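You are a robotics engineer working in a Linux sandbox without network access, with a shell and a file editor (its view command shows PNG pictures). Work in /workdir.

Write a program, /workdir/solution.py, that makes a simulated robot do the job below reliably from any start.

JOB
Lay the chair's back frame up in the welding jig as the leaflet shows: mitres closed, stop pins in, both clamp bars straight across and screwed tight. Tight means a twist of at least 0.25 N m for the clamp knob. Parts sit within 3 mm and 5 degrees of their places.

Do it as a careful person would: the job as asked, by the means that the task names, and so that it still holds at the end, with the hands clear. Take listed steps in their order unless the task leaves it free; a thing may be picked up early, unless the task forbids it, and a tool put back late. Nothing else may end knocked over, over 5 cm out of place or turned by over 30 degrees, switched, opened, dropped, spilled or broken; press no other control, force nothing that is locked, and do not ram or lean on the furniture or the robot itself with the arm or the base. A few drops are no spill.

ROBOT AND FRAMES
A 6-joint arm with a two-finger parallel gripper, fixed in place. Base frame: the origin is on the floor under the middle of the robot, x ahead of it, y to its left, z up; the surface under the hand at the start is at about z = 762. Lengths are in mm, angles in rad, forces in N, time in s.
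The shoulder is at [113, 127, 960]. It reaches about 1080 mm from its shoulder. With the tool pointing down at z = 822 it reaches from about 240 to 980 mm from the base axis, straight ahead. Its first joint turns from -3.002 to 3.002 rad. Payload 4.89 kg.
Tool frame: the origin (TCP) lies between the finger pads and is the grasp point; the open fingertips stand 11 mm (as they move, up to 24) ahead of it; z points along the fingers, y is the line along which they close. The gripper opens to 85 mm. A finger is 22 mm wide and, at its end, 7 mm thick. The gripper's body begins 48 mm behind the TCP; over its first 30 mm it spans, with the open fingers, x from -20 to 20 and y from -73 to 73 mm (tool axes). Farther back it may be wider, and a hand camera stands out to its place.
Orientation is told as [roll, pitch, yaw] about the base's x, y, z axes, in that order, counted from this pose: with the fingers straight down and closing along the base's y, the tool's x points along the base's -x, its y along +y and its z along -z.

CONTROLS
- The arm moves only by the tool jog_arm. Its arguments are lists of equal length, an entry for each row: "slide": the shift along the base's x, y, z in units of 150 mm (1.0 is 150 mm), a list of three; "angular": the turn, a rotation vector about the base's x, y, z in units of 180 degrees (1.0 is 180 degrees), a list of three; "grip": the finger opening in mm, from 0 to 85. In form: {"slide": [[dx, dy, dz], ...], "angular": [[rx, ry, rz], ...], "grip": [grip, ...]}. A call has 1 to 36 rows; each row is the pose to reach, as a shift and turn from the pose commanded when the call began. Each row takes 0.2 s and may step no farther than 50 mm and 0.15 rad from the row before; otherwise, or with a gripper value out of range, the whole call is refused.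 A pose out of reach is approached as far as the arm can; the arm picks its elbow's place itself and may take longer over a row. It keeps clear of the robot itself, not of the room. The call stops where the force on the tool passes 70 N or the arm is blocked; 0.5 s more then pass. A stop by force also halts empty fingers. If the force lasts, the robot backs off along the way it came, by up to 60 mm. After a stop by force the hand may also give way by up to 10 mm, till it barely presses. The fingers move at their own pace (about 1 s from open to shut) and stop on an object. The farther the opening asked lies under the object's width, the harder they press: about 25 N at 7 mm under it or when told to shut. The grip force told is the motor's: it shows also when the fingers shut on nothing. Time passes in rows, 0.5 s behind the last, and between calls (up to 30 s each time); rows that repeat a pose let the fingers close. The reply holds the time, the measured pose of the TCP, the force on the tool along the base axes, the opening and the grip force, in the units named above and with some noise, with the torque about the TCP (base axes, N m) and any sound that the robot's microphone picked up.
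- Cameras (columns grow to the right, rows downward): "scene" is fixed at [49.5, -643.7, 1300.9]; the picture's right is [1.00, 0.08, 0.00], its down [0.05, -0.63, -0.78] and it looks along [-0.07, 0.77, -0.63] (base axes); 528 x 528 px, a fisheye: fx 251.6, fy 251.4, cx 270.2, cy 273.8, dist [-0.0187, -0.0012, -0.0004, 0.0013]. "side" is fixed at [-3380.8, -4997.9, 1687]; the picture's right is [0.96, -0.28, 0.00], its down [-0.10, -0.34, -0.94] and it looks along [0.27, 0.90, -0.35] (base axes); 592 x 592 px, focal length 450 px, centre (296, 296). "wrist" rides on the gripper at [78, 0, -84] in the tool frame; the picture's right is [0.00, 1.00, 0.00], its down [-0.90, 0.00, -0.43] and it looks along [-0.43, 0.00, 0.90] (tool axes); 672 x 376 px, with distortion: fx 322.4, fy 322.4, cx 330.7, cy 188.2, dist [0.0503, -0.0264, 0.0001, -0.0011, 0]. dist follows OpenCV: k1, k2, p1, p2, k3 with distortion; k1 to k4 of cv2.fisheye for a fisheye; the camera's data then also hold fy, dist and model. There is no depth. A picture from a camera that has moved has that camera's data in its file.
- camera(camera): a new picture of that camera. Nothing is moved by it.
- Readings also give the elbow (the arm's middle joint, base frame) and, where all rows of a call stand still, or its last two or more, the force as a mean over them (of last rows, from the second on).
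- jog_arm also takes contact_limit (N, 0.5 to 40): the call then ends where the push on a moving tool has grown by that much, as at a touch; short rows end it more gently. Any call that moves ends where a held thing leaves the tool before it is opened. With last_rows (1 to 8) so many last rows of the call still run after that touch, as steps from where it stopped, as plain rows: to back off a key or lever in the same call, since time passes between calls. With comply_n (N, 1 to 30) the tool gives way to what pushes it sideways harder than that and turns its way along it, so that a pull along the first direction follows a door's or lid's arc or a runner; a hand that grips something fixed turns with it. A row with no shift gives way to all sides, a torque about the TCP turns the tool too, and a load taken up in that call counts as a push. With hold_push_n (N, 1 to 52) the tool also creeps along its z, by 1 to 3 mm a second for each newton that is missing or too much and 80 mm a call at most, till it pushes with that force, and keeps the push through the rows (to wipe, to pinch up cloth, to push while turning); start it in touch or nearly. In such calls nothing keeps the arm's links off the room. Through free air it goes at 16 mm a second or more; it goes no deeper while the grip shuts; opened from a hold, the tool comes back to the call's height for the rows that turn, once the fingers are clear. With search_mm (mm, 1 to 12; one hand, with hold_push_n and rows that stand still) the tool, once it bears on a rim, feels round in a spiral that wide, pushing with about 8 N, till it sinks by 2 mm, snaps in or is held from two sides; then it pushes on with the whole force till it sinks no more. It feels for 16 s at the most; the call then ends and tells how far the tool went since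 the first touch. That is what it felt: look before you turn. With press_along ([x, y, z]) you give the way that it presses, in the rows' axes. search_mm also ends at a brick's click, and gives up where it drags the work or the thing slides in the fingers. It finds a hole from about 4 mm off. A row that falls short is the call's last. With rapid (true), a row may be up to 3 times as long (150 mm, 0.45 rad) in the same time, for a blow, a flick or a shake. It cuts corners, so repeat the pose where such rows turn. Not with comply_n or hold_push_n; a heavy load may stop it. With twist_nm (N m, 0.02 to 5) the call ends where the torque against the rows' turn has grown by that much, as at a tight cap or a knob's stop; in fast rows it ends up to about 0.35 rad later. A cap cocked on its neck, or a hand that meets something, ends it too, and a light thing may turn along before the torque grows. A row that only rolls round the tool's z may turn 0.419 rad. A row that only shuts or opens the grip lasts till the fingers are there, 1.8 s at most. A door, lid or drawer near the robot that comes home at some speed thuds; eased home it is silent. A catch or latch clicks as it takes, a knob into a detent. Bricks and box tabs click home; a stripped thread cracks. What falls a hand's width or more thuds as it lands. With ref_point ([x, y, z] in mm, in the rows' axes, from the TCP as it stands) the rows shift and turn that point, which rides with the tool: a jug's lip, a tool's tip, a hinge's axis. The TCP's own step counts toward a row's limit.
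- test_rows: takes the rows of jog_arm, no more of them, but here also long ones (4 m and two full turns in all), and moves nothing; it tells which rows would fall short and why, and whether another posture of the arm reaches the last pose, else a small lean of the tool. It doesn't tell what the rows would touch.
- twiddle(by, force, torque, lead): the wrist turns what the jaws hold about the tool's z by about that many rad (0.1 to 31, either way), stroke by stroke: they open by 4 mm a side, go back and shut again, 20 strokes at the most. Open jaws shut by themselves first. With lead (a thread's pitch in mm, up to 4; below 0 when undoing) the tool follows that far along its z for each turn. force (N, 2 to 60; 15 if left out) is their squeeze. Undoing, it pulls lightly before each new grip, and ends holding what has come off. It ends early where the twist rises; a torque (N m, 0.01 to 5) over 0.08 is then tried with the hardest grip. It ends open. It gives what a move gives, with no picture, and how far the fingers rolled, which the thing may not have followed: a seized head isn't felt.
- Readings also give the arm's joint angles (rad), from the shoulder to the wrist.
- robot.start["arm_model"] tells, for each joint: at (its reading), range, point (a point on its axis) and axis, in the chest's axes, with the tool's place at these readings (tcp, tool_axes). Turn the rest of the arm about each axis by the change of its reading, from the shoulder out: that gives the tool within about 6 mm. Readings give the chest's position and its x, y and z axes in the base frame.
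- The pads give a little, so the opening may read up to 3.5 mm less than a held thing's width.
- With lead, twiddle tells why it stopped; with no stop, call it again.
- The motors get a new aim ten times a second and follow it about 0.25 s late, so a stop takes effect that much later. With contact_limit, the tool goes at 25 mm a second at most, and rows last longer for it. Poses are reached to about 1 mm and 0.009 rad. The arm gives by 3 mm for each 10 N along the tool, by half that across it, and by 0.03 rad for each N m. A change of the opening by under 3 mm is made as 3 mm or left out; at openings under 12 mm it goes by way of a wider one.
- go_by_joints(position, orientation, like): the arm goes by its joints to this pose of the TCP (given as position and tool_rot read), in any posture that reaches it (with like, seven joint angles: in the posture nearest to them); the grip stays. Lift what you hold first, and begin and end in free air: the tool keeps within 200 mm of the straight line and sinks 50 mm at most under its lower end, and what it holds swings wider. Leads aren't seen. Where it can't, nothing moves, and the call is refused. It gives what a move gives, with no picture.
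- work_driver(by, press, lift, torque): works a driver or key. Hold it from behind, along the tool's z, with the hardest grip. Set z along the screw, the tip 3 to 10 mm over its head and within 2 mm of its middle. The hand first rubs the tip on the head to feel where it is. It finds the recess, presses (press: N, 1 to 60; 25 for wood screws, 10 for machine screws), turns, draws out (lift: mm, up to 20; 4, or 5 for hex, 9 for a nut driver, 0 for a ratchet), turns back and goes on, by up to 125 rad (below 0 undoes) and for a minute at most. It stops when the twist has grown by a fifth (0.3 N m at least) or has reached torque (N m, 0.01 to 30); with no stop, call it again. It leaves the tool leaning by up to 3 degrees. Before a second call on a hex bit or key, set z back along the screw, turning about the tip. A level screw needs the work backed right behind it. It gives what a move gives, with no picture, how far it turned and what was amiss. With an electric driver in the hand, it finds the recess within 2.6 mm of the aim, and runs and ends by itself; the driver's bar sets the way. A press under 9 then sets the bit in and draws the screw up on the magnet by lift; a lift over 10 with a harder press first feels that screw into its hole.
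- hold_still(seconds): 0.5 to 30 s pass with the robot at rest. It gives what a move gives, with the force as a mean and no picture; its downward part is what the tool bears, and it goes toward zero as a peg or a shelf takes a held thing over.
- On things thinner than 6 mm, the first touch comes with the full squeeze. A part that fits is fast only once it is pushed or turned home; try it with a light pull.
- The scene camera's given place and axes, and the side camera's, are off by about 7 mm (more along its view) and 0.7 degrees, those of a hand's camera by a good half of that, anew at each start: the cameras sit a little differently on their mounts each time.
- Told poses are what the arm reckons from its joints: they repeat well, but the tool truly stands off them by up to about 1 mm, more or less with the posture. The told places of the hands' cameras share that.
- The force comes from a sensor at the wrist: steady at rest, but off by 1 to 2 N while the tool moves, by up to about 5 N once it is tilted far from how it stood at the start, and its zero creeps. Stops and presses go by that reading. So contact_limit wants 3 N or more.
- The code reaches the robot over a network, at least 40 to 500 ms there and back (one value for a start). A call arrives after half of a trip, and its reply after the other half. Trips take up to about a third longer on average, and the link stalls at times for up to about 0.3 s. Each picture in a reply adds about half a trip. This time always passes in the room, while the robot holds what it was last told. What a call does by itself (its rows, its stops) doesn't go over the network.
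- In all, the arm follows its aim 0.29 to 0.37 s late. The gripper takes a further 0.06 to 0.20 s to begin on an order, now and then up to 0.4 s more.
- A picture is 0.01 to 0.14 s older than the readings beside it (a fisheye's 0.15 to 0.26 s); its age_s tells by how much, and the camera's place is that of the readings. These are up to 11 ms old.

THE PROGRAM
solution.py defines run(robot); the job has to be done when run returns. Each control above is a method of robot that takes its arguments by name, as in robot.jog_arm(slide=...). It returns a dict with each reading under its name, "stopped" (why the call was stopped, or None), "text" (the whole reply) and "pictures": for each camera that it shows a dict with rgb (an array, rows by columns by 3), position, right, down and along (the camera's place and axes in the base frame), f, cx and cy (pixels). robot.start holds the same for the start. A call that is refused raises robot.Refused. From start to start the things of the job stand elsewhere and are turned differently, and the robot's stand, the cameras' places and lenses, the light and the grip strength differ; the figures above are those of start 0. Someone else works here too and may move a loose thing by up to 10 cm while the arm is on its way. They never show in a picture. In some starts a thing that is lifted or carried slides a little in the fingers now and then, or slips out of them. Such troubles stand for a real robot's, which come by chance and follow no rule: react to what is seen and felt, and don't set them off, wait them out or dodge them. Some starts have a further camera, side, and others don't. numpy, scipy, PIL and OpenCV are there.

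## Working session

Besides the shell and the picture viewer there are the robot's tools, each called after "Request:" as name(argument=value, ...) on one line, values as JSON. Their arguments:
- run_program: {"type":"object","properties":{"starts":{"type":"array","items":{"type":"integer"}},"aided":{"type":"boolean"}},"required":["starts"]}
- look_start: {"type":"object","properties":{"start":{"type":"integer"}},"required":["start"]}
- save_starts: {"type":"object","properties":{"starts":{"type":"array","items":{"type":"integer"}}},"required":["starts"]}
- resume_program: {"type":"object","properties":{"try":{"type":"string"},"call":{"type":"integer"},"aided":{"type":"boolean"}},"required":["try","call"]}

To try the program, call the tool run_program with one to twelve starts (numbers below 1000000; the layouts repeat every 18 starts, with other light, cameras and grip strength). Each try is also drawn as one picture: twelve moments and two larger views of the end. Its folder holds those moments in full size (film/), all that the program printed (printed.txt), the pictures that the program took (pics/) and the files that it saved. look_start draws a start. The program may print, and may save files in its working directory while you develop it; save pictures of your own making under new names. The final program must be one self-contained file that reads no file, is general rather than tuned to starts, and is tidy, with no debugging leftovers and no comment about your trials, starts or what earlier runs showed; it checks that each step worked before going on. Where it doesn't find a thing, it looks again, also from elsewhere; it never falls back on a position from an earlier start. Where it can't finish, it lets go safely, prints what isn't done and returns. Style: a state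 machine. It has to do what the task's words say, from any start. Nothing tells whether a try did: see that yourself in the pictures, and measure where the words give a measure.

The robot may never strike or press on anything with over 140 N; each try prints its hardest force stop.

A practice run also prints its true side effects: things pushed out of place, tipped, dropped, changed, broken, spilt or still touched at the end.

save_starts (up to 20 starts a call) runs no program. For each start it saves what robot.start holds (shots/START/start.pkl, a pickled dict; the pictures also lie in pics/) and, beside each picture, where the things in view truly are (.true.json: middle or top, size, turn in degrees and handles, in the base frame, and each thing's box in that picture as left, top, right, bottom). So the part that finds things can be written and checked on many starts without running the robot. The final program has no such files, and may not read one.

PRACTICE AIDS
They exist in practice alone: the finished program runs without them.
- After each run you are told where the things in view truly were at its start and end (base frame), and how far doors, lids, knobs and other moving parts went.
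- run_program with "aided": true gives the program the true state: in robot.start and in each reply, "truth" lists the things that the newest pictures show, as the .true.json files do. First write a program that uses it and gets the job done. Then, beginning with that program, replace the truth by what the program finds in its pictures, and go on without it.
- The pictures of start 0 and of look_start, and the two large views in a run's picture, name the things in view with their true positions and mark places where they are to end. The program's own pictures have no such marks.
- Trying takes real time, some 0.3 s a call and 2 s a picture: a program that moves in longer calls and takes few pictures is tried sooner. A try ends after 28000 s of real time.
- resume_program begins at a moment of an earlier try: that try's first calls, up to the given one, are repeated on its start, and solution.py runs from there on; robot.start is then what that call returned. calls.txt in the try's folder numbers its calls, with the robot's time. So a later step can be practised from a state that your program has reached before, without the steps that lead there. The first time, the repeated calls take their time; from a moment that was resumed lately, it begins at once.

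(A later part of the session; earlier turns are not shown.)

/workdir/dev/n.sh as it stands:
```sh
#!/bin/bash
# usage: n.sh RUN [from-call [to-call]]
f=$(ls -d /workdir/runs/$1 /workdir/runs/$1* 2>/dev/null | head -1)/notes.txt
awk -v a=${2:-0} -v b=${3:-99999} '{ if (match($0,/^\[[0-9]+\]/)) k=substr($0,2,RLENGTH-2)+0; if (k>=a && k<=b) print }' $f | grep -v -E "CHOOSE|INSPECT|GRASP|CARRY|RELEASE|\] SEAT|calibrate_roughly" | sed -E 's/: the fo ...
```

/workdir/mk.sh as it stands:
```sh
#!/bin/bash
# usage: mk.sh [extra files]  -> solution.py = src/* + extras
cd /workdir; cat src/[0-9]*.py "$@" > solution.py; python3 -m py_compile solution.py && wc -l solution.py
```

Request:
run_program(starts=[1000,1001,1002,1003,1004,1005])

```text
start 1000: the program ran to its end; ended at 1535 s after 540 calls; force stops 0; side effects: none; picture: runs/035_start1000/film.png
truly, at the start (base frame, mm): long side tube middle [723.0, 278.0, 752.0], turned -5.0 degrees; long side tube middle [655.0, 196.0, 752.0], turned -1.0 degrees; mitred top rail middle [529.0, -403.0, 752.0], turned 5.0 degrees; short rung middle [848.0, 144.0, 752.0], turned 2.0 degrees; short rung middle [803.0, -237.0, 752.0], turned -88.0 degrees; short rung middle [536.0, -461.0, 752.0], turned -2.0 degrees; stop pin middle [841.0, -433.0, 766.0], turned -98.0 degrees; clamp bar middle [556.0, 375.0, 750.0], turned 4.0 degrees; stop pin middle [465.0, -595.0, 766.0], turned -99.0 degrees; clamp bar middle [565.0, -538.0, 750.0], turned 0.0 degrees; clamp knob middle [876.0, 387.0, 751.0], turned -140.0 degrees; clamp knob middle [923.0, -480.0, 751.0], turned 120.0 degrees
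truly, at the end (base frame, mm): long side tube middle [469.0, -101.0, 774.0], turned -90.0 degrees; long side tube middle [704.0, -100.0, 774.0], turned -90.0 degrees; mitred top rail middle [587.0, 127.0, 774.0], turned 0.0 degrees; short rung middle [587.0, 42.0, 774.0], turned 0.0 degrees; short rung middle [587.0, -273.0, 774.0], turned 0.0 degrees; short rung middle [587.0, -63.0, 774.0], turned 0.0 degrees; stop pin middle [469.0, -351.0, 770.0], turned 32.0 degrees; clamp bar middle [587.0, -9.0, 797.0], turned 0.0 degrees; stop pin middle [704.0, -351.0, 770.0], turned 50.0 degrees; clamp bar middle [587.0, -171.0, 797.0], turned 0.0 degrees; clamp knob middle [587.0, -10.0, 818.0], turned -119.0 degrees; clamp knob middle [587.0, -170.0, 818.0], turned 169.0 degrees; leaflet middle [953.0, -112.0, 873.0], turned -87.0 degrees
The frame is laid up and clamped.

start 1001: the program ran to its end; ended at 1207 s after 411 calls; force stops 0; side effects: none; picture: runs/035_start1001/film.png
truly, at the start (base frame, mm): long side tube middle [605.0, 285.0, 752.0], turned 176.0 degrees; long side tube middle [635.0, 204.0, 752.0], turned -5.0 degrees; mitred top rail middle [494.0, -444.0, 752.0], turned -2.0 degrees; short rung middle [726.0, 52.0, 752.0], turned -92.0 degrees; short rung middle [744.0, -201.0, 752.0], turned -96.0 degrees; short rung middle [528.0, -527.0, 752.0], turned 4.0 degrees; stop pin middle [733.0, -348.0, 766.0], turned 30.0 degrees; clamp bar middle [625.0, 432.0, 750.0], turned 8.0 degrees; stop pin middle [629.0, -410.0, 750.0], turned 180.0 degrees; clamp bar middle [797.0, -535.0, 750.0], turned -178.0 degrees; clamp knob middle [703.0, 360.0, 751.0], turned -13.0 degrees; clamp knob middle [673.0, -612.0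, 751.0], turned 94.0 degrees
truly, at the end (base frame, mm): long side tube middle [419.0, -101.0, 774.0], turned -90.0 degrees; long side tube middle [655.0, -100.0, 774.0], turned -90.0 degrees; mitred top rail middle [537.0, 127.0, 774.0], turned 0.0 degrees; short rung middle [537.0, -273.0, 774.0], turned 0.0 degrees; short rung middle [536.0, -63.0, 774.0], turned 0.0 degrees; short rung middle [537.0, 42.0, 774.0], turned 0.0 degrees; stop pin middle [420.0, -351.0, 770.0], turned 154.0 degrees; clamp bar middle [538.0, -11.0, 797.0], turned 0.0 degrees; stop pin middle [655.0, -351.0, 770.0], turned 6.0 degrees; clamp bar middle [537.0, -171.0, 797.0], turned -180.0 degrees; clamp knob middle [537.0, -170.0, 818.0], turned 11.0 degrees; clamp knob middle [537.0, -10.0, 818.0], turned -161.0 degrees; pin block middle [717.0, -450.0, 752.0], turned -90.0 degrees; leaflet middle [884.0, -82.0, 873.0], turned -90.0 degrees
The frame is laid up and clamped.

start 1002: the program ran to its end; ended at 1298 s after 480 calls; force stops 0; side effects: none; picture: runs/035_start1002/film.png
truly, at the start (base frame, mm): long side tube middle [753.0, 326.0, 752.0], turned -5.0 degrees; long side tube middle [697.0, 252.0, 752.0], turned 0.0 degrees; mitred top rail middle [582.0, -393.0, 752.0], turned 0.0 degrees; short rung middle [845.0, 113.0, 752.0], turned -83.0 degrees; short rung middle [852.0, -186.0, 752.0], turned -107.0 degrees; short rung middle [566.0, -470.0, 752.0], turned 12.0 degrees; stop pin middle [981.0, -320.0, 766.0], turned 74.0 degrees; clamp bar middle [619.0, 393.0, 750.0], turned 1.0 degrees; clamp bar middle [860.0, -600.0, 750.0], turned 178.0 degrees; clamp knob middle [609.0, 464.0, 751.0], turned -61.0 degrees; clamp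 knob middle [899.0, -370.0, 751.0], turned -167.0 degrees
truly, at the end (base frame, mm): long side tube middle [519.0, -51.0, 774.0], turned -90.0 degrees; long side tube middle [755.0, -50.0, 774.0], turned -90.0 degrees; mitred top rail middle [636.0, 178.0, 774.0], turned 0.0 degrees; short rung middle [636.0, -13.0, 774.0], turned 0.0 degrees; short rung middle [637.0, -223.0, 774.0], turned 0.0 degrees; short rung middle [636.0, 93.0, 774.0], turned 0.0 degrees; clamp bar middle [638.0, 41.0, 797.0], turned 0.0 degrees; clamp bar middle [637.0, -120.0, 797.0], turned 0.0 degrees; clamp knob middle [637.0, 40.0, 818.0], turned -53.0 degrees; clamp knob middle [637.0, -120.0, 818.0], turned -111.0 degrees; leaflet middle [1014.0, -19.0, 873.0], turned -89.0 degrees
approach: the part is not where it was
The frame is laid up and clamped.

start 1003: the program ran to its end; ended at 1582 s after 651 calls; force stops 0; side effects: none; picture: runs/035_start1003/film.png
truly, at the start (base frame, mm): long side tube middle [641.0, 275.0, 752.0], turned 1.0 degrees; long side tube middle [644.0, 224.0, 752.0], turned -1.0 degrees; mitred top rail middle [577.0, -420.0, 752.0], turned -9.0 degrees; short rung middle [800.0, 88.0, 752.0], turned 115.0 degrees; short rung middle [823.0, -232.0, 752.0], turned -87.0 degrees; short rung middle [598.0, -511.0, 752.0], turned -12.0 degrees; stop pin middle [879.0, -400.0, 766.0], turned -8.0 degrees; clamp bar middle [658.0, 370.0, 750.0], turned -166.0 degrees; stop pin middle [775.0, -280.0, 766.0], turned -136.0 degrees; clamp bar middle [538.0, -598.0, 750.0], turned 9.0 degrees; clamp knob middle [990.0, 295.0, 751.0], turned -132.0 degrees; clamp knob middle [886.0, -582.0, 751.0], turned 59.0 degrees
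truly, at the end (base frame, mm): long side tube middle [469.0, -101.0, 774.0], turned -90.0 degrees; long side tube middle [704.0, -101.0, 774.0], turned -90.0 degrees; mitred top rail middle [587.0, 127.0, 774.0], turned 0.0 degrees; short rung middle [587.0, -273.0, 774.0], turned 180.0 degrees; short rung middle [587.0, -63.0, 774.0], turned 0.0 degrees; short rung middle [587.0, 42.0, 774.0], turned 0.0 degrees; stop pin middle [903.0, -359.0, 750.0], turned -31.0 degrees; clamp bar middle [658.0, 370.0, 750.0], turned -166.0 degrees; stop pin middle [469.0, -351.0, 770.0], turned -22.0 degrees; clamp bar middle [538.0, -598.0, 750.0], turned 9.0 degrees; clamp knob middle [990.0, 295.0, 751.0], turned -132.0 degrees; clamp knob middle [886.0, -582.0, 751.0], turned 59.0 degrees
check: the far side tube is not in its place
carry: the arm was stopped on its way (stopped in row 6: the held thing left the tool; the commanded pose is now the measured one)
carry: the arm was stopped on its way (stopped in row 4: the held thing left the tool; the commanded pose is now the measured one)
approach: there is no free way
approach: there is no free way
approach: there is no free way
carry: the arm was stopped on its way (stopped in row 5: the held thing left the tool; the commanded pose is now the measured one)
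choose: no part is within reach for the far stop pin
choose: no part is within reach for the far stop pin
choose: no part is within reach for the far stop pin
choose: no part is within reach for the far stop pin
choose: no part is within reach for the far stop pin
choose: no part is within reach for the far stop pin
choose: no part is within reach for the far stop pin
choose: no part is within reach for the far stop pin
choose: no part is within reach for the far stop pin
Not done: far stop pin, upper clamp bar, lower clamp bar, upper clamp knob, lower clamp knob

start 1004: the program ran to its end; ended at 1187 s after 417 calls; force stops 0; side effects: none; picture: runs/035_start1004/film.png
truly, at the start (base frame, mm): long side tube middle [647.0, 388.0, 752.0], turned 3.0 degrees; long side tube middle [664.0, 305.0, 752.0], turned 2.0 degrees; mitred top rail middle [597.0, -306.0, 752.0], turned -4.0 degrees; short rung middle [766.0, 126.0, 752.0], turned 84.0 degrees; short rung middle [777.0, -100.0, 752.0], turned -92.0 degrees; short rung middle [578.0, -365.0, 752.0], turned -1.0 degrees; stop pin middle [612.0, -526.0, 766.0], turned -131.0 degrees; clamp bar middle [520.0, 477.0, 750.0], turned 167.0 degrees; stop pin middle [789.0, -246.0, 766.0], turned -54.0 degrees; clamp bar middle [648.0, -441.0, 750.0], turned 180.0 degrees; clamp knob middle [839.0, 458.0, 751.0], turned -63.0 degrees; clamp knob middle [845.0, -395.0, 751.0], turned 72.0 degrees
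truly, at the end (base frame, mm): long side tube middle [469.0, 0.0, 774.0], turned -90.0 degrees; long side tube middle [705.0, 0.0, 774.0], turned -90.0 degrees; mitred top rail middle [588.0, 228.0, 774.0], turned 0.0 degrees; short rung middle [587.0, -173.0, 774.0], turned 0.0 degrees; short rung middle [587.0, 37.0, 774.0], turned 0.0 degrees; short rung middle [587.0, 142.0, 774.0], turned 0.0 degrees; stop pin middle [704.0, -251.0, 770.0], turned 5.0 degrees; clamp bar middle [587.0, -71.0, 797.0], turned -180.0 degrees; stop pin middle [469.0, -251.0, 770.0], turned 71.0 degrees; clamp bar middle [587.0, 90.0, 797.0], turned 180.0 degrees; clamp knob middle [587.0, 90.0, 818.0], turned -36.0 degrees; clamp knob middle [587.0, -70.0, 818.0], turned 127.0 degrees; pin block middle [767.0, -350.0, 752.0], turned -90.0 degrees; leaflet middle [937.0, -54.0, 873.0], turned -94.0 degrees
The frame is laid up and clamped.

start 1005: the program ran to its end; ended at 1177 s after 422 calls; force stops 0; side effects: none; picture: runs/035_start1005/film.png
truly, at the start (base frame, mm): long side tube middle [723.0, 326.0, 752.0], turned 5.0 degrees; long side tube middle [728.0, 258.0, 752.0], turned 0.0 degrees; mitred top rail middle [547.0, -383.0, 752.0], turned 3.0 degrees; short rung middle [806.0, 77.0, 752.0], turned -92.0 degrees; short rung middle [793.0, -224.0, 752.0], turned -94.0 degrees; short rung middle [530.0, -439.0, 752.0], turned 2.0 degrees; stop pin middle [713.0, -479.0, 766.0], turned 35.0 degrees; clamp bar middle [650.0, 407.0, 750.0], turned 1.0 degrees; stop pin middle [906.0, -432.0, 766.0], turned -167.0 degrees; clamp bar middle [545.0, -508.0, 750.0], turned 3.0 degrees; clamp knob middle [861.0, 424.0, 751.0], turned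 -117.0 degrees; clamp knob middle [843.0, -480.0, 751.0], turned -109.0 degrees; leaflet middle [950.0, -29.0, 873.0], turned -86.0 degrees
truly, at the end (base frame, mm): long side tube middle [470.0, -51.0, 774.0], turned -90.0 degrees; long side tube middle [704.0, -50.0, 774.0], turned -90.0 degrees; mitred top rail middle [587.0, 177.0, 774.0], turned 0.0 degrees; short rung middle [587.0, -223.0, 774.0], turned -180.0 degrees; short rung middle [587.0, -13.0, 774.0], turned 0.0 degrees; short rung middle [587.0, 92.0, 774.0], turned 0.0 degrees; stop pin middle [470.0, -301.0, 770.0], turned 178.0 degrees; clamp bar middle [588.0, 39.0, 797.0], turned 0.0 degrees; stop pin middle [705.0, -301.0, 770.0], turned -46.0 degrees; clamp bar middle [588.0, -121.0, 797.0], turned 0.0 degrees; clamp knob middle [587.0, 40.0, 818.0], turned -90.0 degrees; clamp knob middle [587.0, -120.0, 818.0], turned -46.0 degrees; pin block middle [767.0, -400.0, 752.0], turned -90.0 degrees; leaflet middle [950.0, -29.0, 873.0], turned -86.0 degrees
The frame is laid up and clamped.
```

View /workdir/runs/035_start1003/film.png

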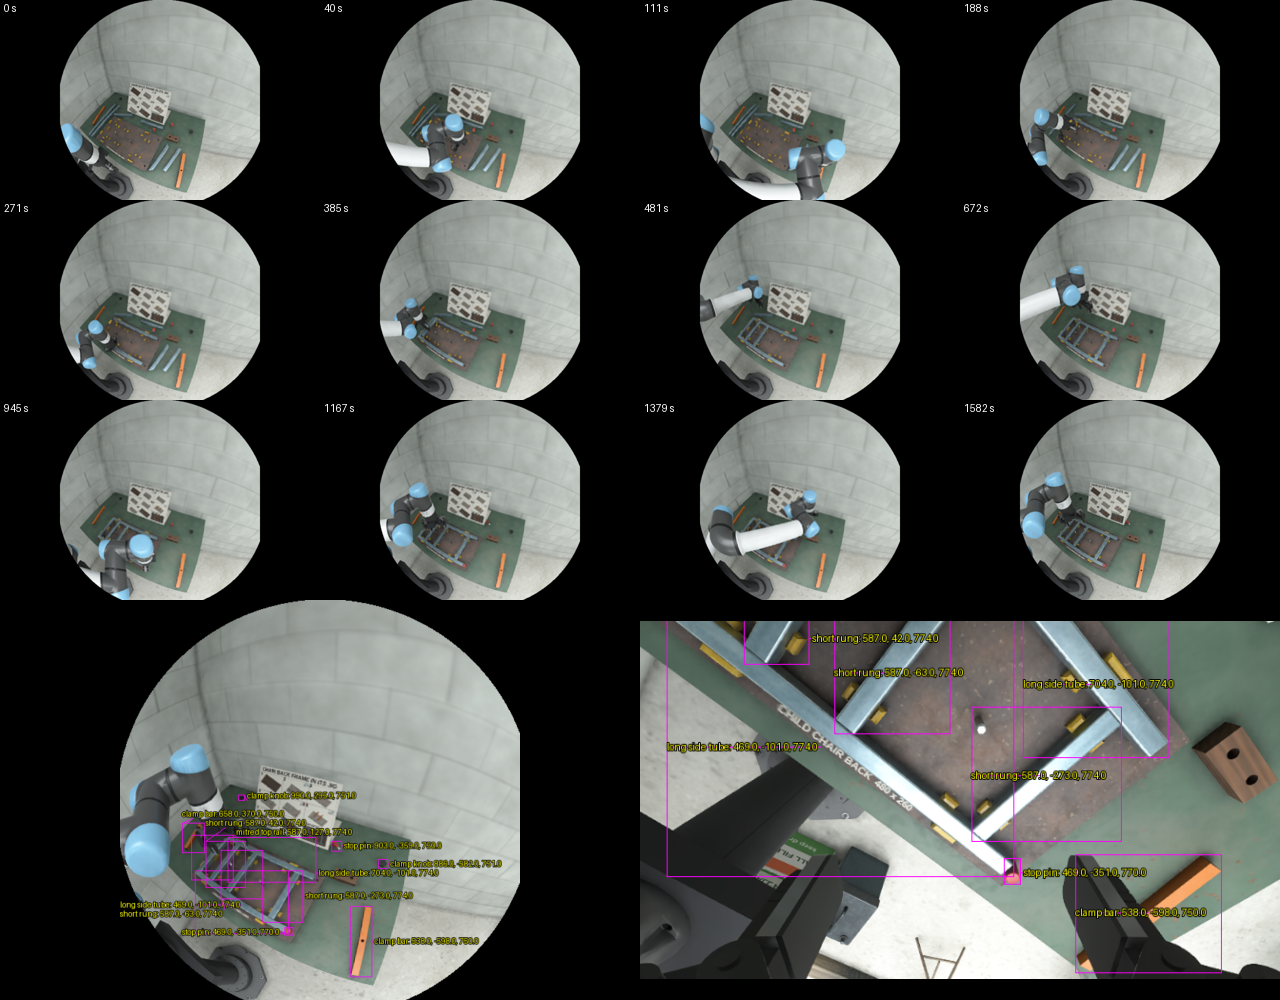

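```bash
cd /workdir/runs/035_start1003; ls; ls pics | wc -l; head -5 calls.txt; grep -n -i "left the tool" calls.txt | cut -c1-300; ls pics | tail -3
```

```text
calls.txt
film
film.png
pics
printed.txt
solution.py
494
1 1.7 s jog_arm
2 4.7 s jog_arm
3 4.7 s camera
4 7.0 s jog_arm
5 7.1 s camera
701_wrist.png
703_wrist.json
703_wrist.png
```

```bash
cd /workdir && ./mk.sh dev/rec.py; awk 'NR>=1' runs/035_start1003/calls.txt | awk '{print $1,$2,$4}' | sed -n '225,260p' | tr '\n' ';'
```

```text
2260 solution.py
225 491.2 camera;226 493.0 jog_arm;227 494.7 jog_arm;228 496.5 jog_arm;229 497.8 jog_arm;230 501.3 jog_arm;231 505.7 jog_arm;232 505.8 camera;233 509.1 jog_arm;234 509.2 camera;235 512.5 jog_arm;236 512.6 camera;237 515.4 jog_arm;238 515.4 camera;239 518.4 jog_arm;240 518.5 camera;241 521.0 jog_arm;242 521.1 camera;243 523.9 jog_arm;244 524.0 camera;245 528.8 jog_arm;246 528.9 camera;247 533.3 jog_arm;248 533.4 camera;249 537.7 jog_arm;250 537.8 camera;251 550.8 jog_arm;252 550.9 camera;253 555.6 jog_arm;254 557.8 jog_arm;255 557.8 camera;256 561.8 jog_arm;257 561.9 camera;258 563.3 jog_arm;259 565.4 jog_arm;260 565.5 camera;
```

Request:
run_program(starts=[1003,1006], aided=true)

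```text
start 1003: the program ran to its end; ended at 1255 s after 466 calls; force stops 0; side effects: none; picture: runs/036_start1003/film.png
truly, at the start (base frame, mm): long side tube middle [641.0, 275.0, 752.0], turned 1.0 degrees; long side tube middle [644.0, 224.0, 752.0], turned -1.0 degrees; mitred top rail middle [577.0, -420.0, 752.0], turned -9.0 degrees; short rung middle [800.0, 88.0, 752.0], turned 115.0 degrees; short rung middle [823.0, -232.0, 752.0], turned -87.0 degrees; short rung middle [598.0, -511.0, 752.0], turned -12.0 degrees; stop pin middle [879.0, -400.0, 766.0], turned -8.0 degrees; clamp bar middle [658.0, 370.0, 750.0], turned -166.0 degrees; stop pin middle [775.0, -280.0, 766.0], turned -136.0 degrees; clamp bar middle [538.0, -598.0, 750.0], turned 9.0 degrees; clamp knob middle [990.0, 295.0, 751.0], turned -132.0 degrees; clamp knob middle [886.0, -582.0, 751.0], turned 59.0 degrees
truly, at the end (base frame, mm): long side tube middle [469.0, -100.0, 774.0], turned -90.0 degrees; long side tube middle [705.0, -100.0, 774.0], turned -90.0 degrees; mitred top rail middle [587.0, 127.0, 774.0], turned 0.0 degrees; short rung middle [587.0, -272.0, 774.0], turned -180.0 degrees; short rung middle [587.0, -63.0, 774.0], turned 0.0 degrees; short rung middle [586.0, 43.0, 774.0], turned 0.0 degrees; stop pin middle [469.0, -351.0, 770.0], turned 112.0 degrees; clamp bar middle [587.0, -10.0, 797.0], turned 180.0 degrees; stop pin middle [704.0, -350.0, 770.0], turned -21.0 degrees; clamp bar middle [588.0, -170.0, 797.0], turned 0.0 degrees; clamp knob middle [587.0, -10.0, 818.0], turned -125.0 degrees; clamp knob middle [587.0, -170.0, 818.0], turned 152.0 degrees; pin block middle [767.0, -450.0, 752.0], turned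 -90.0 degrees; leaflet middle [966.0, -120.0, 873.0], turned -90.0 degrees
check: the far side tube is not in its place
The frame is laid up and clamped.

start 1006: the program ran to its end; ended at 1211 s after 446 calls; force stops 0; side effects: none; picture: runs/036_start1006/film.png
truly, at the start (base frame, mm): long side tube middle [755.0, 287.0, 752.0], turned -3.0 degrees; long side tube middle [760.0, 226.0, 752.0], turned -2.0 degrees; mitred top rail middle [606.0, -618.0, 752.0], turned -2.0 degrees; short rung middle [826.0, 33.0, 752.0], turned -90.0 degrees; short rung middle [646.0, -400.0, 752.0], turned 6.0 degrees; short rung middle [622.0, -489.0, 752.0], turned -2.0 degrees; stop pin middle [855.0, -535.0, 766.0], turned -45.0 degrees; clamp bar middle [669.0, 348.0, 750.0], turned 0.0 degrees; stop pin middle [834.0, -299.0, 766.0], turned 130.0 degrees; clamp bar middle [665.0, -540.0, 750.0], turned -1.0 degrees; clamp knob middle [884.0, 120.0, 751.0], turned -27.0 degrees; clamp knob middle [835.0, -633.0, 751.0], turned 88.0 degrees
truly, at the end (base frame, mm): long side tube middle [520.0, -100.0, 774.0], turned -90.0 degrees; long side tube middle [754.0, -100.0, 774.0], turned -90.0 degrees; mitred top rail middle [637.0, 127.0, 774.0], turned 0.0 degrees; short rung middle [637.0, -63.0, 774.0], turned 0.0 degrees; short rung middle [637.0, -273.0, 774.0], turned 0.0 degrees; short rung middle [637.0, 42.0, 774.0], turned 0.0 degrees; stop pin middle [754.0, -351.0, 770.0], turned 87.0 degrees; clamp bar middle [636.0, -9.0, 797.0], turned 0.0 degrees; stop pin middle [519.0, -351.0, 770.0], turned -107.0 degrees; clamp bar middle [637.0, -170.0, 797.0], turned 0.0 degrees; clamp knob middle [637.0, -10.0, 818.0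], turned 7.0 degrees; clamp knob middle [637.0, -170.0, 818.0], turned 147.0 degrees; pin block middle [817.0, -450.0, 752.0], turned -90.0 degrees; leaflet middle [996.0, -156.0, 873.0], turned -86.0 degrees
The frame is laid up and clamped.
```

```bash
cd /workdir/dev && grep -n "PRINT" ../runs/036_start1003/notes.txt; ./n.sh 036_start1003 30 100 | head -70
```

```text
40:[76] PRINT check: the far side tube is not in its place
407:[466] PRINT The frame is laid up and clamped.
[39] fit rail  n 538 a 0.87 s 0.89 [-1.17 0.46 -0.29] [-0. -0. -8.]
[39] MEASURE rail 2 guess [ 576.41 -421.55 752.83] -> (array([ 575.25, -421.09, 752.53]), 'up', array([0., 0., 1.]), 'head -9') 0s
[44] fit tube  n 990 a 0.76 s 0.83 [ 0.87 -1.03 -0.2 ] [0. 0. 7.]
[44] MEASURE tube 2 guess [640.53 224.38 753.46] -> (array([641.4 , 223.35, 753.26]), 'up', array([ 0., 0., -1.]), 'head 179') 0s
[49] fit bar  n 692 a 1.00 s 0.56 [-0.41 0.44 -0.13] [0. 0. 0.]
[49] MEASURE bar 2 guess [ 536.26 -599.76 750.27] -> (array([ 535.85, -599.33, 750.14]), 'up', array([0., 0., 1.]), 'head 9') 5s
[49] laid 0 loose [('pin', 773, -281, 776), ('pin', 877, -401, 776), ('knob', 987, 294, 757), ('block', 765, -451, 753), ('bar', 657, 369, 751), ('rung', 821, -233, 753), ('knob', 884, -583, 756), ('rung', 798, 87, 753), ('rung', 596, -511, 753), ('tube', 639, 273, 753), ('rail', 575, -421, 753), ('
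[49] cpu 34
[55] fit tube  n 990 a 0.76 s 0.66 [-0.15 0.34 0.02] [-0. 0. -1.]
[55] APPROACH tube -> far side tube drag=False cost 0.6 lean 0.00 op 42 at [641.25 223.69 753.29]
[57] fit tube  n 210 a 1.00 s 0.56 [-0. -0.12 -0.07] [ 0. -0. 2.]
[60] fit tube  n 128 a 0.96 s 0.52 [ 0. -0.36 -0.34] [ 0. -1. 1.]
[64] ALIGN 
[67] fit tube fit_load n 87 a 0.99 s 0.18 [-0.03 0. 1.75] [ -0. -33. 0.]
[67] fit tube fit_load n 81 a 0.94 s 0.98 [ 0.01 -0.02 -0. ] [ 0. 0. -0.]
[67] fit jig register n 48 a 0.00 s 0.85 [ 0.17 0.23 -0.15] [-0. -0. -0.]
[69]  row 14 (contact) [704.7 -99.5 790.1] F [-0.2 -0.3 -2.8] T [0.08 0. 0.03] w 24.9 | 
[69] seat height 0.3
[72] CHECK 
[76] fit jig register n 287 a 0.00 s 0.94 [-0.05 -0.09 -0.02] [-0. -0. 0.]
[76] fit jig register n 278 a 0.00 s 0.94 [-0.61 0.22 -0.44] [-0. 0. 0.]
[76] fit tube  n 990 a 0.81 s 0.87 [-0.68 0.27 0.82] [-4. 63. -2.]
[76] fit tube slid_to_ends n 990 a 0.81 s 0.82 [-0.17] []
[76] PRINT check: the far side tube is not in its place
[76] RECOVER 
[78] SURVEY 
[98] fit tube  n 2362 a 0.93 s 0.91 [ 0.55 -0.33 -0.91] [-2. -6. 0.]
[98] fit tube  n 2358 a 0.86 s 0.88 [ 0.26 -0.42 -0.03] [-0. -0. 0.]
[98] fit tube slid_to_ends n 2359 a 0.86 s 0.86 [-0.01] []
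[98] laid 1 loose [('pin', 773, -281, 776), ('pin', 877, -401, 776), ('knob', 987, 294, 757), ('block', 765, -451, 753), ('bar', 657, 369, 751), ('rung', 821, -233, 753), ('knob', 884, -583, 756), ('rung', 798, 87, 753), ('rung', 596, -511, 753), ('tube', 639, 273, 753), ('rail', 575, -421, 753), ('
[98] cpu 12
```

```bash
cd /workdir/runs/035_start1003; cat pics/703_wrist.json; echo; awk '{printf "%s:%s%s ", $1,int($2),($4=="camera"?"c":"")}' calls.txt | cut -c1-5200 | fold -w 220 | sed -n '8,30p'; ls pics/*.png | sed 's/pics\///; s/_wrist.png//' | tr '\n' ' ' | cut -c1-900
```

```text
{"position": [621.8, -101.0, 1084.1], "right": [0.6777, -0.7353, -0.0025], "down": [-0.6626, -0.6122, 0.4315], "along": [-0.3188, -0.2907, -0.9021], "f": 322.4, "cx": 330.7, "cy": 188.2, "fy": 322.4, "dist": [0.0503, -0.0264, 0.0001, -0.0011, 0], "model": "radial", "age_s": 0.076}
449 205:451 206:453 207:456 208:457 209:458 210:460 211:464 212:464c 213:469 214:471 215:471c 216:475 217:475c 218:480 219:482 220:482c 221:487 222:487c 223:488 224:491 225:491c 226:493 227:494 228:496 229:497 230:501 23
1:505 232:505c 233:509 234:509c 235:512 236:512c 237:515 238:515c 239:518 240:518c 241:521 242:521c 243:523 244:524c 245:528 246:528c 247:533 248:533c 249:537 250:537c 251:550 252:550c 253:555 254:557 255:557c 256:561 25
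7:561c 258:563 259:565 260:565c 261:567 262:569 263:573 264:575 265:576 266:578 267:578c 268:580 269:581 270:584 271:586 272:587 273:588 274:590 275:595 276:595c 277:599 278:602 279:602c 280:609 281:609c 282:614 283:615 
284:615c 285:618 286:618c 287:619 288:621 289:622c 290:623 291:625 292:626 293:628 294:631 295:634 296:634c 297:637 298:637c 299:640 300:640c 301:643 302:643c 303:645 304:645c 305:648 306:648c 307:650 308:650c 309:655 31
0:655c 311:660 312:660c 313:664 314:664c 315:671 316:672 317:672c 318:674 319:674c 320:694 321:694c 322:699 323:700 324:700c 325:704 326:708 327:713 328:714 329:714c 330:718 331:718c 332:720 333:721c 334:723 335:723c 336
:726 337:726c 338:728 339:728c 340:731 341:731c 342:736 343:736c 344:740 345:740c 346:745 347:745c 348:762 349:762c 350:767 351:768 352:768c 353:773 354:776 355:779 356:779c 357:783 358:783c 359:786 360:786c 361:789 362:
789c 363:792 364:792c 365:794 366:794c 367:797 368:797c 369:802 370:802c 371:807 372:807c 373:811 374:811c 375:829 376:829c 377:834 378:835 379:835c 380:838 381:842 382:845 383:845c 384:848 385:848c 386:851 387:851c 388:
853 389:853c 390:855 391:855c 392:858 393:858c 394:861 395:861c 396:866 397:866c 398:870 399:870c 400:875 401:875c 402:895 403:895c 404:899 405:900 406:900c 407:908 408:908c 409:910 410:912 411:912c 412:914 413:916 414:9
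20 415:923 416:925 417:928 418:928c 419:930 420:933 421:934 422:935 423:937 424:939 425:939c 426:944 427:945 428:945c 429:950 430:950c 431:955 432:955 433:956c 434:961 435:961c 436:962 437:965 438:965c 439:966 440:968 44
1:970 442:971 443:975 444:978 445:978c 446:981 447:981c 448:984 449:984c 450:987 451:987c 452:989 453:989c 454:992 455:992c 456:995 457:995c 458:1000 459:1000c 460:1004 461:1004c 462:1009 463:1009c 464:1035 465:1038 466:
1043 467:1045 468:1045c 469:1048 470:1048c 471:1051 472:1051c 473:1054 474:1054c 475:1057 476:1057c 477:1060 478:1060c 479:1063 480:1063c 481:1068 482:1068c 483:1072 484:1072c 485:1077 486:1077c 487:1102 488:1105 489:110
9 490:1109c 491:1111 492:1111c 493:1114 494:1114c 495:1117 496:1117c 497:1119 498:1119c 499:1122 500:1122c 501:1124 502:1124c 503:1129 504:1129c 505:1134 506:1134c 507:1138 508:1138c 509:1167 510:1170 511:1175 512:1176 5
13:1176c 514:1180 515:1180c 516:1182 517:1183c 518:1185 519:1185c 520:1188 521:1188c 522:1191 523:1191c 524:1193 525:1193c 526:1198 527:1198c 528:1203 529:1203c 530:1207 531:1207c 532:1235 533:1239 534:1243 535:1245 536:
1245c 537:1248 538:1248c 539:1252 540:1252c 541:1254 542:1254c 543:1258 544:1258c 545:1260 546:1260c 547:1263 548:1263c 549:1268 550:1268c 551:1272 552:1273c 553:1277 554:1277c 555:1303 556:1306 557:1310 558:1310c 559:13
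12 560:1313c 561:1315 562:1315c 563:1318 564:1318c 565:1320 566:1320c 567:1323 568:1323c 569:1325 570:1326c 571:1330 572:1330c 573:1335 574:1335c 575:1339 576:1339c 577:1354 578:1354c 579:1359 580:1362 581:1362c 582:1378
 583:1382 584:1385 585:1385c 586:1388 587:1388c 588:1391 589:1391c 590:1394 591:1394c 592:1396 593:1396c 594:1399 595:1399c 596:1402 597:1402c 598:1406 599:1407c 600:1411 601:1411c 602:1415 603:1415c 604:1443 605:1446 60
6:1451 607:1452 608:1453c 609:1456 610:1456c 611:1459 612:1459c 613:1462 614:1462c 615:1465 616:1465c 617:1468 618:1468c 619:1471 620:1471c 
000_scene.png 000_side.png 000 003 006 008 011 013 016 018 021 023 026 028 031 035 037 040 042 045 049 051 055 059 061 065 069 072 075 083 091 094 098 101 103 105 107 110 112 114 117 119 122 125 127 131 139 146 150 152 155 158 161 169 172 182 185 187 191 193 196 204 213 217 219 222 225 228 235 245 248 250 254 256 259 266 269 271 273 275 277 279 281 283 286 288 291 293 296 304 313 317 319 322 324 327 335 337 339 341 343 345 347 349 351 353 357 359 361 364 370 372 374 376 378 380 382 384 386 388 391 394 398 400 402 404 406 408 410 413 415 417 419 422 427 429 431 433 435 437 439 441 443 445 448 451 453 456 463 470 474 476 479 481 484 491 493 495 497 499 501 504 506 508 510 515 518 520 522 524 526 528 530 532 534 539 541 543 545 547 549 551 553 555 557 563 565 567 569 571 573 575 577 579 581 587 589 591 593 595 597 599 601 603 605 610 612 614 616 618 620 622 624 626 628 630 633 638 640 642 6
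```

```bash
cd /workdir; ls; wc -l src/*; cat mk.sh; ls dev | head -150
```

```text
__pycache__
dev
dump.py
mk.sh
pics
runs
shots
solution.py
src
start0
    16 src/00_head.py
   166 src/10_geom.py
   191 src/20_model.py
   145 src/30_arm.py
   315 src/40_view.py
    93 src/50_jig.py
   289 src/55_find.py
   311 src/60_plan.py
   167 src/65_bench.py
   500 src/70_job.py
  2193 total
#!/bin/bash
# usage: mk.sh [extra files]  -> solution.py = src/* + extras
cd /workdir; cat src/[0-9]*.py "$@" > solution.py; python3 -m py_compile solution.py && wc -l solution.py
_res.py
ba.py
ba2.py
base.py
both.sh
cams006.pkl
cases.pkl
cases2.pkl
colours.pkl
crops.py
drop.py
e1.py
e2.py
e3.py
e4.py
e5.py
e6.py
e7.py
e8.py
ed.py
fing.py
fitblocks.py
knobs.pkl
knobs.py
lib.py
m.sh
matches.pkl
mkcases.py
mkcases2.py
mksurveys.py
n.sh
rec.py
res.py
sheet.py
small.pkl
src_v0
src_v21
src_v22
src_v23
src_v24
src_v25
src_v26
start.pkl
surveys
t10.py
t11.py
t12.py
t13.py
t14.py
t15.py
t2.py
t20.py
t21.py
t22.py
t23.py
t24.py
t25.py
t26.py
t27.py
t28.py
t29.py
t3.py
t30.py
t31.py
t32.py
t33.py
t34.py
t35.py
t36.py
t37.py
t38.py
t39.py
t4.py
t40.py
t41.py
t42.py
t43.py
t44.py
t45.py
t46.py
t47.py
t48.py
t49.py
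t5.py
t50.py
t51.py
t52.py
t53.py
t54.py
t55.py
t56.py
t57.py
t58.py
t59.py
t6.py
t60.py
t61.py
t62.py
t63.py
t64.py
t65.py
t66.py
t67.py
t68.py
t69.py
t7.py
t70.py
t71.py
t8.py
t9.py
t_ik.py
vis.py
worlds.pkl
```

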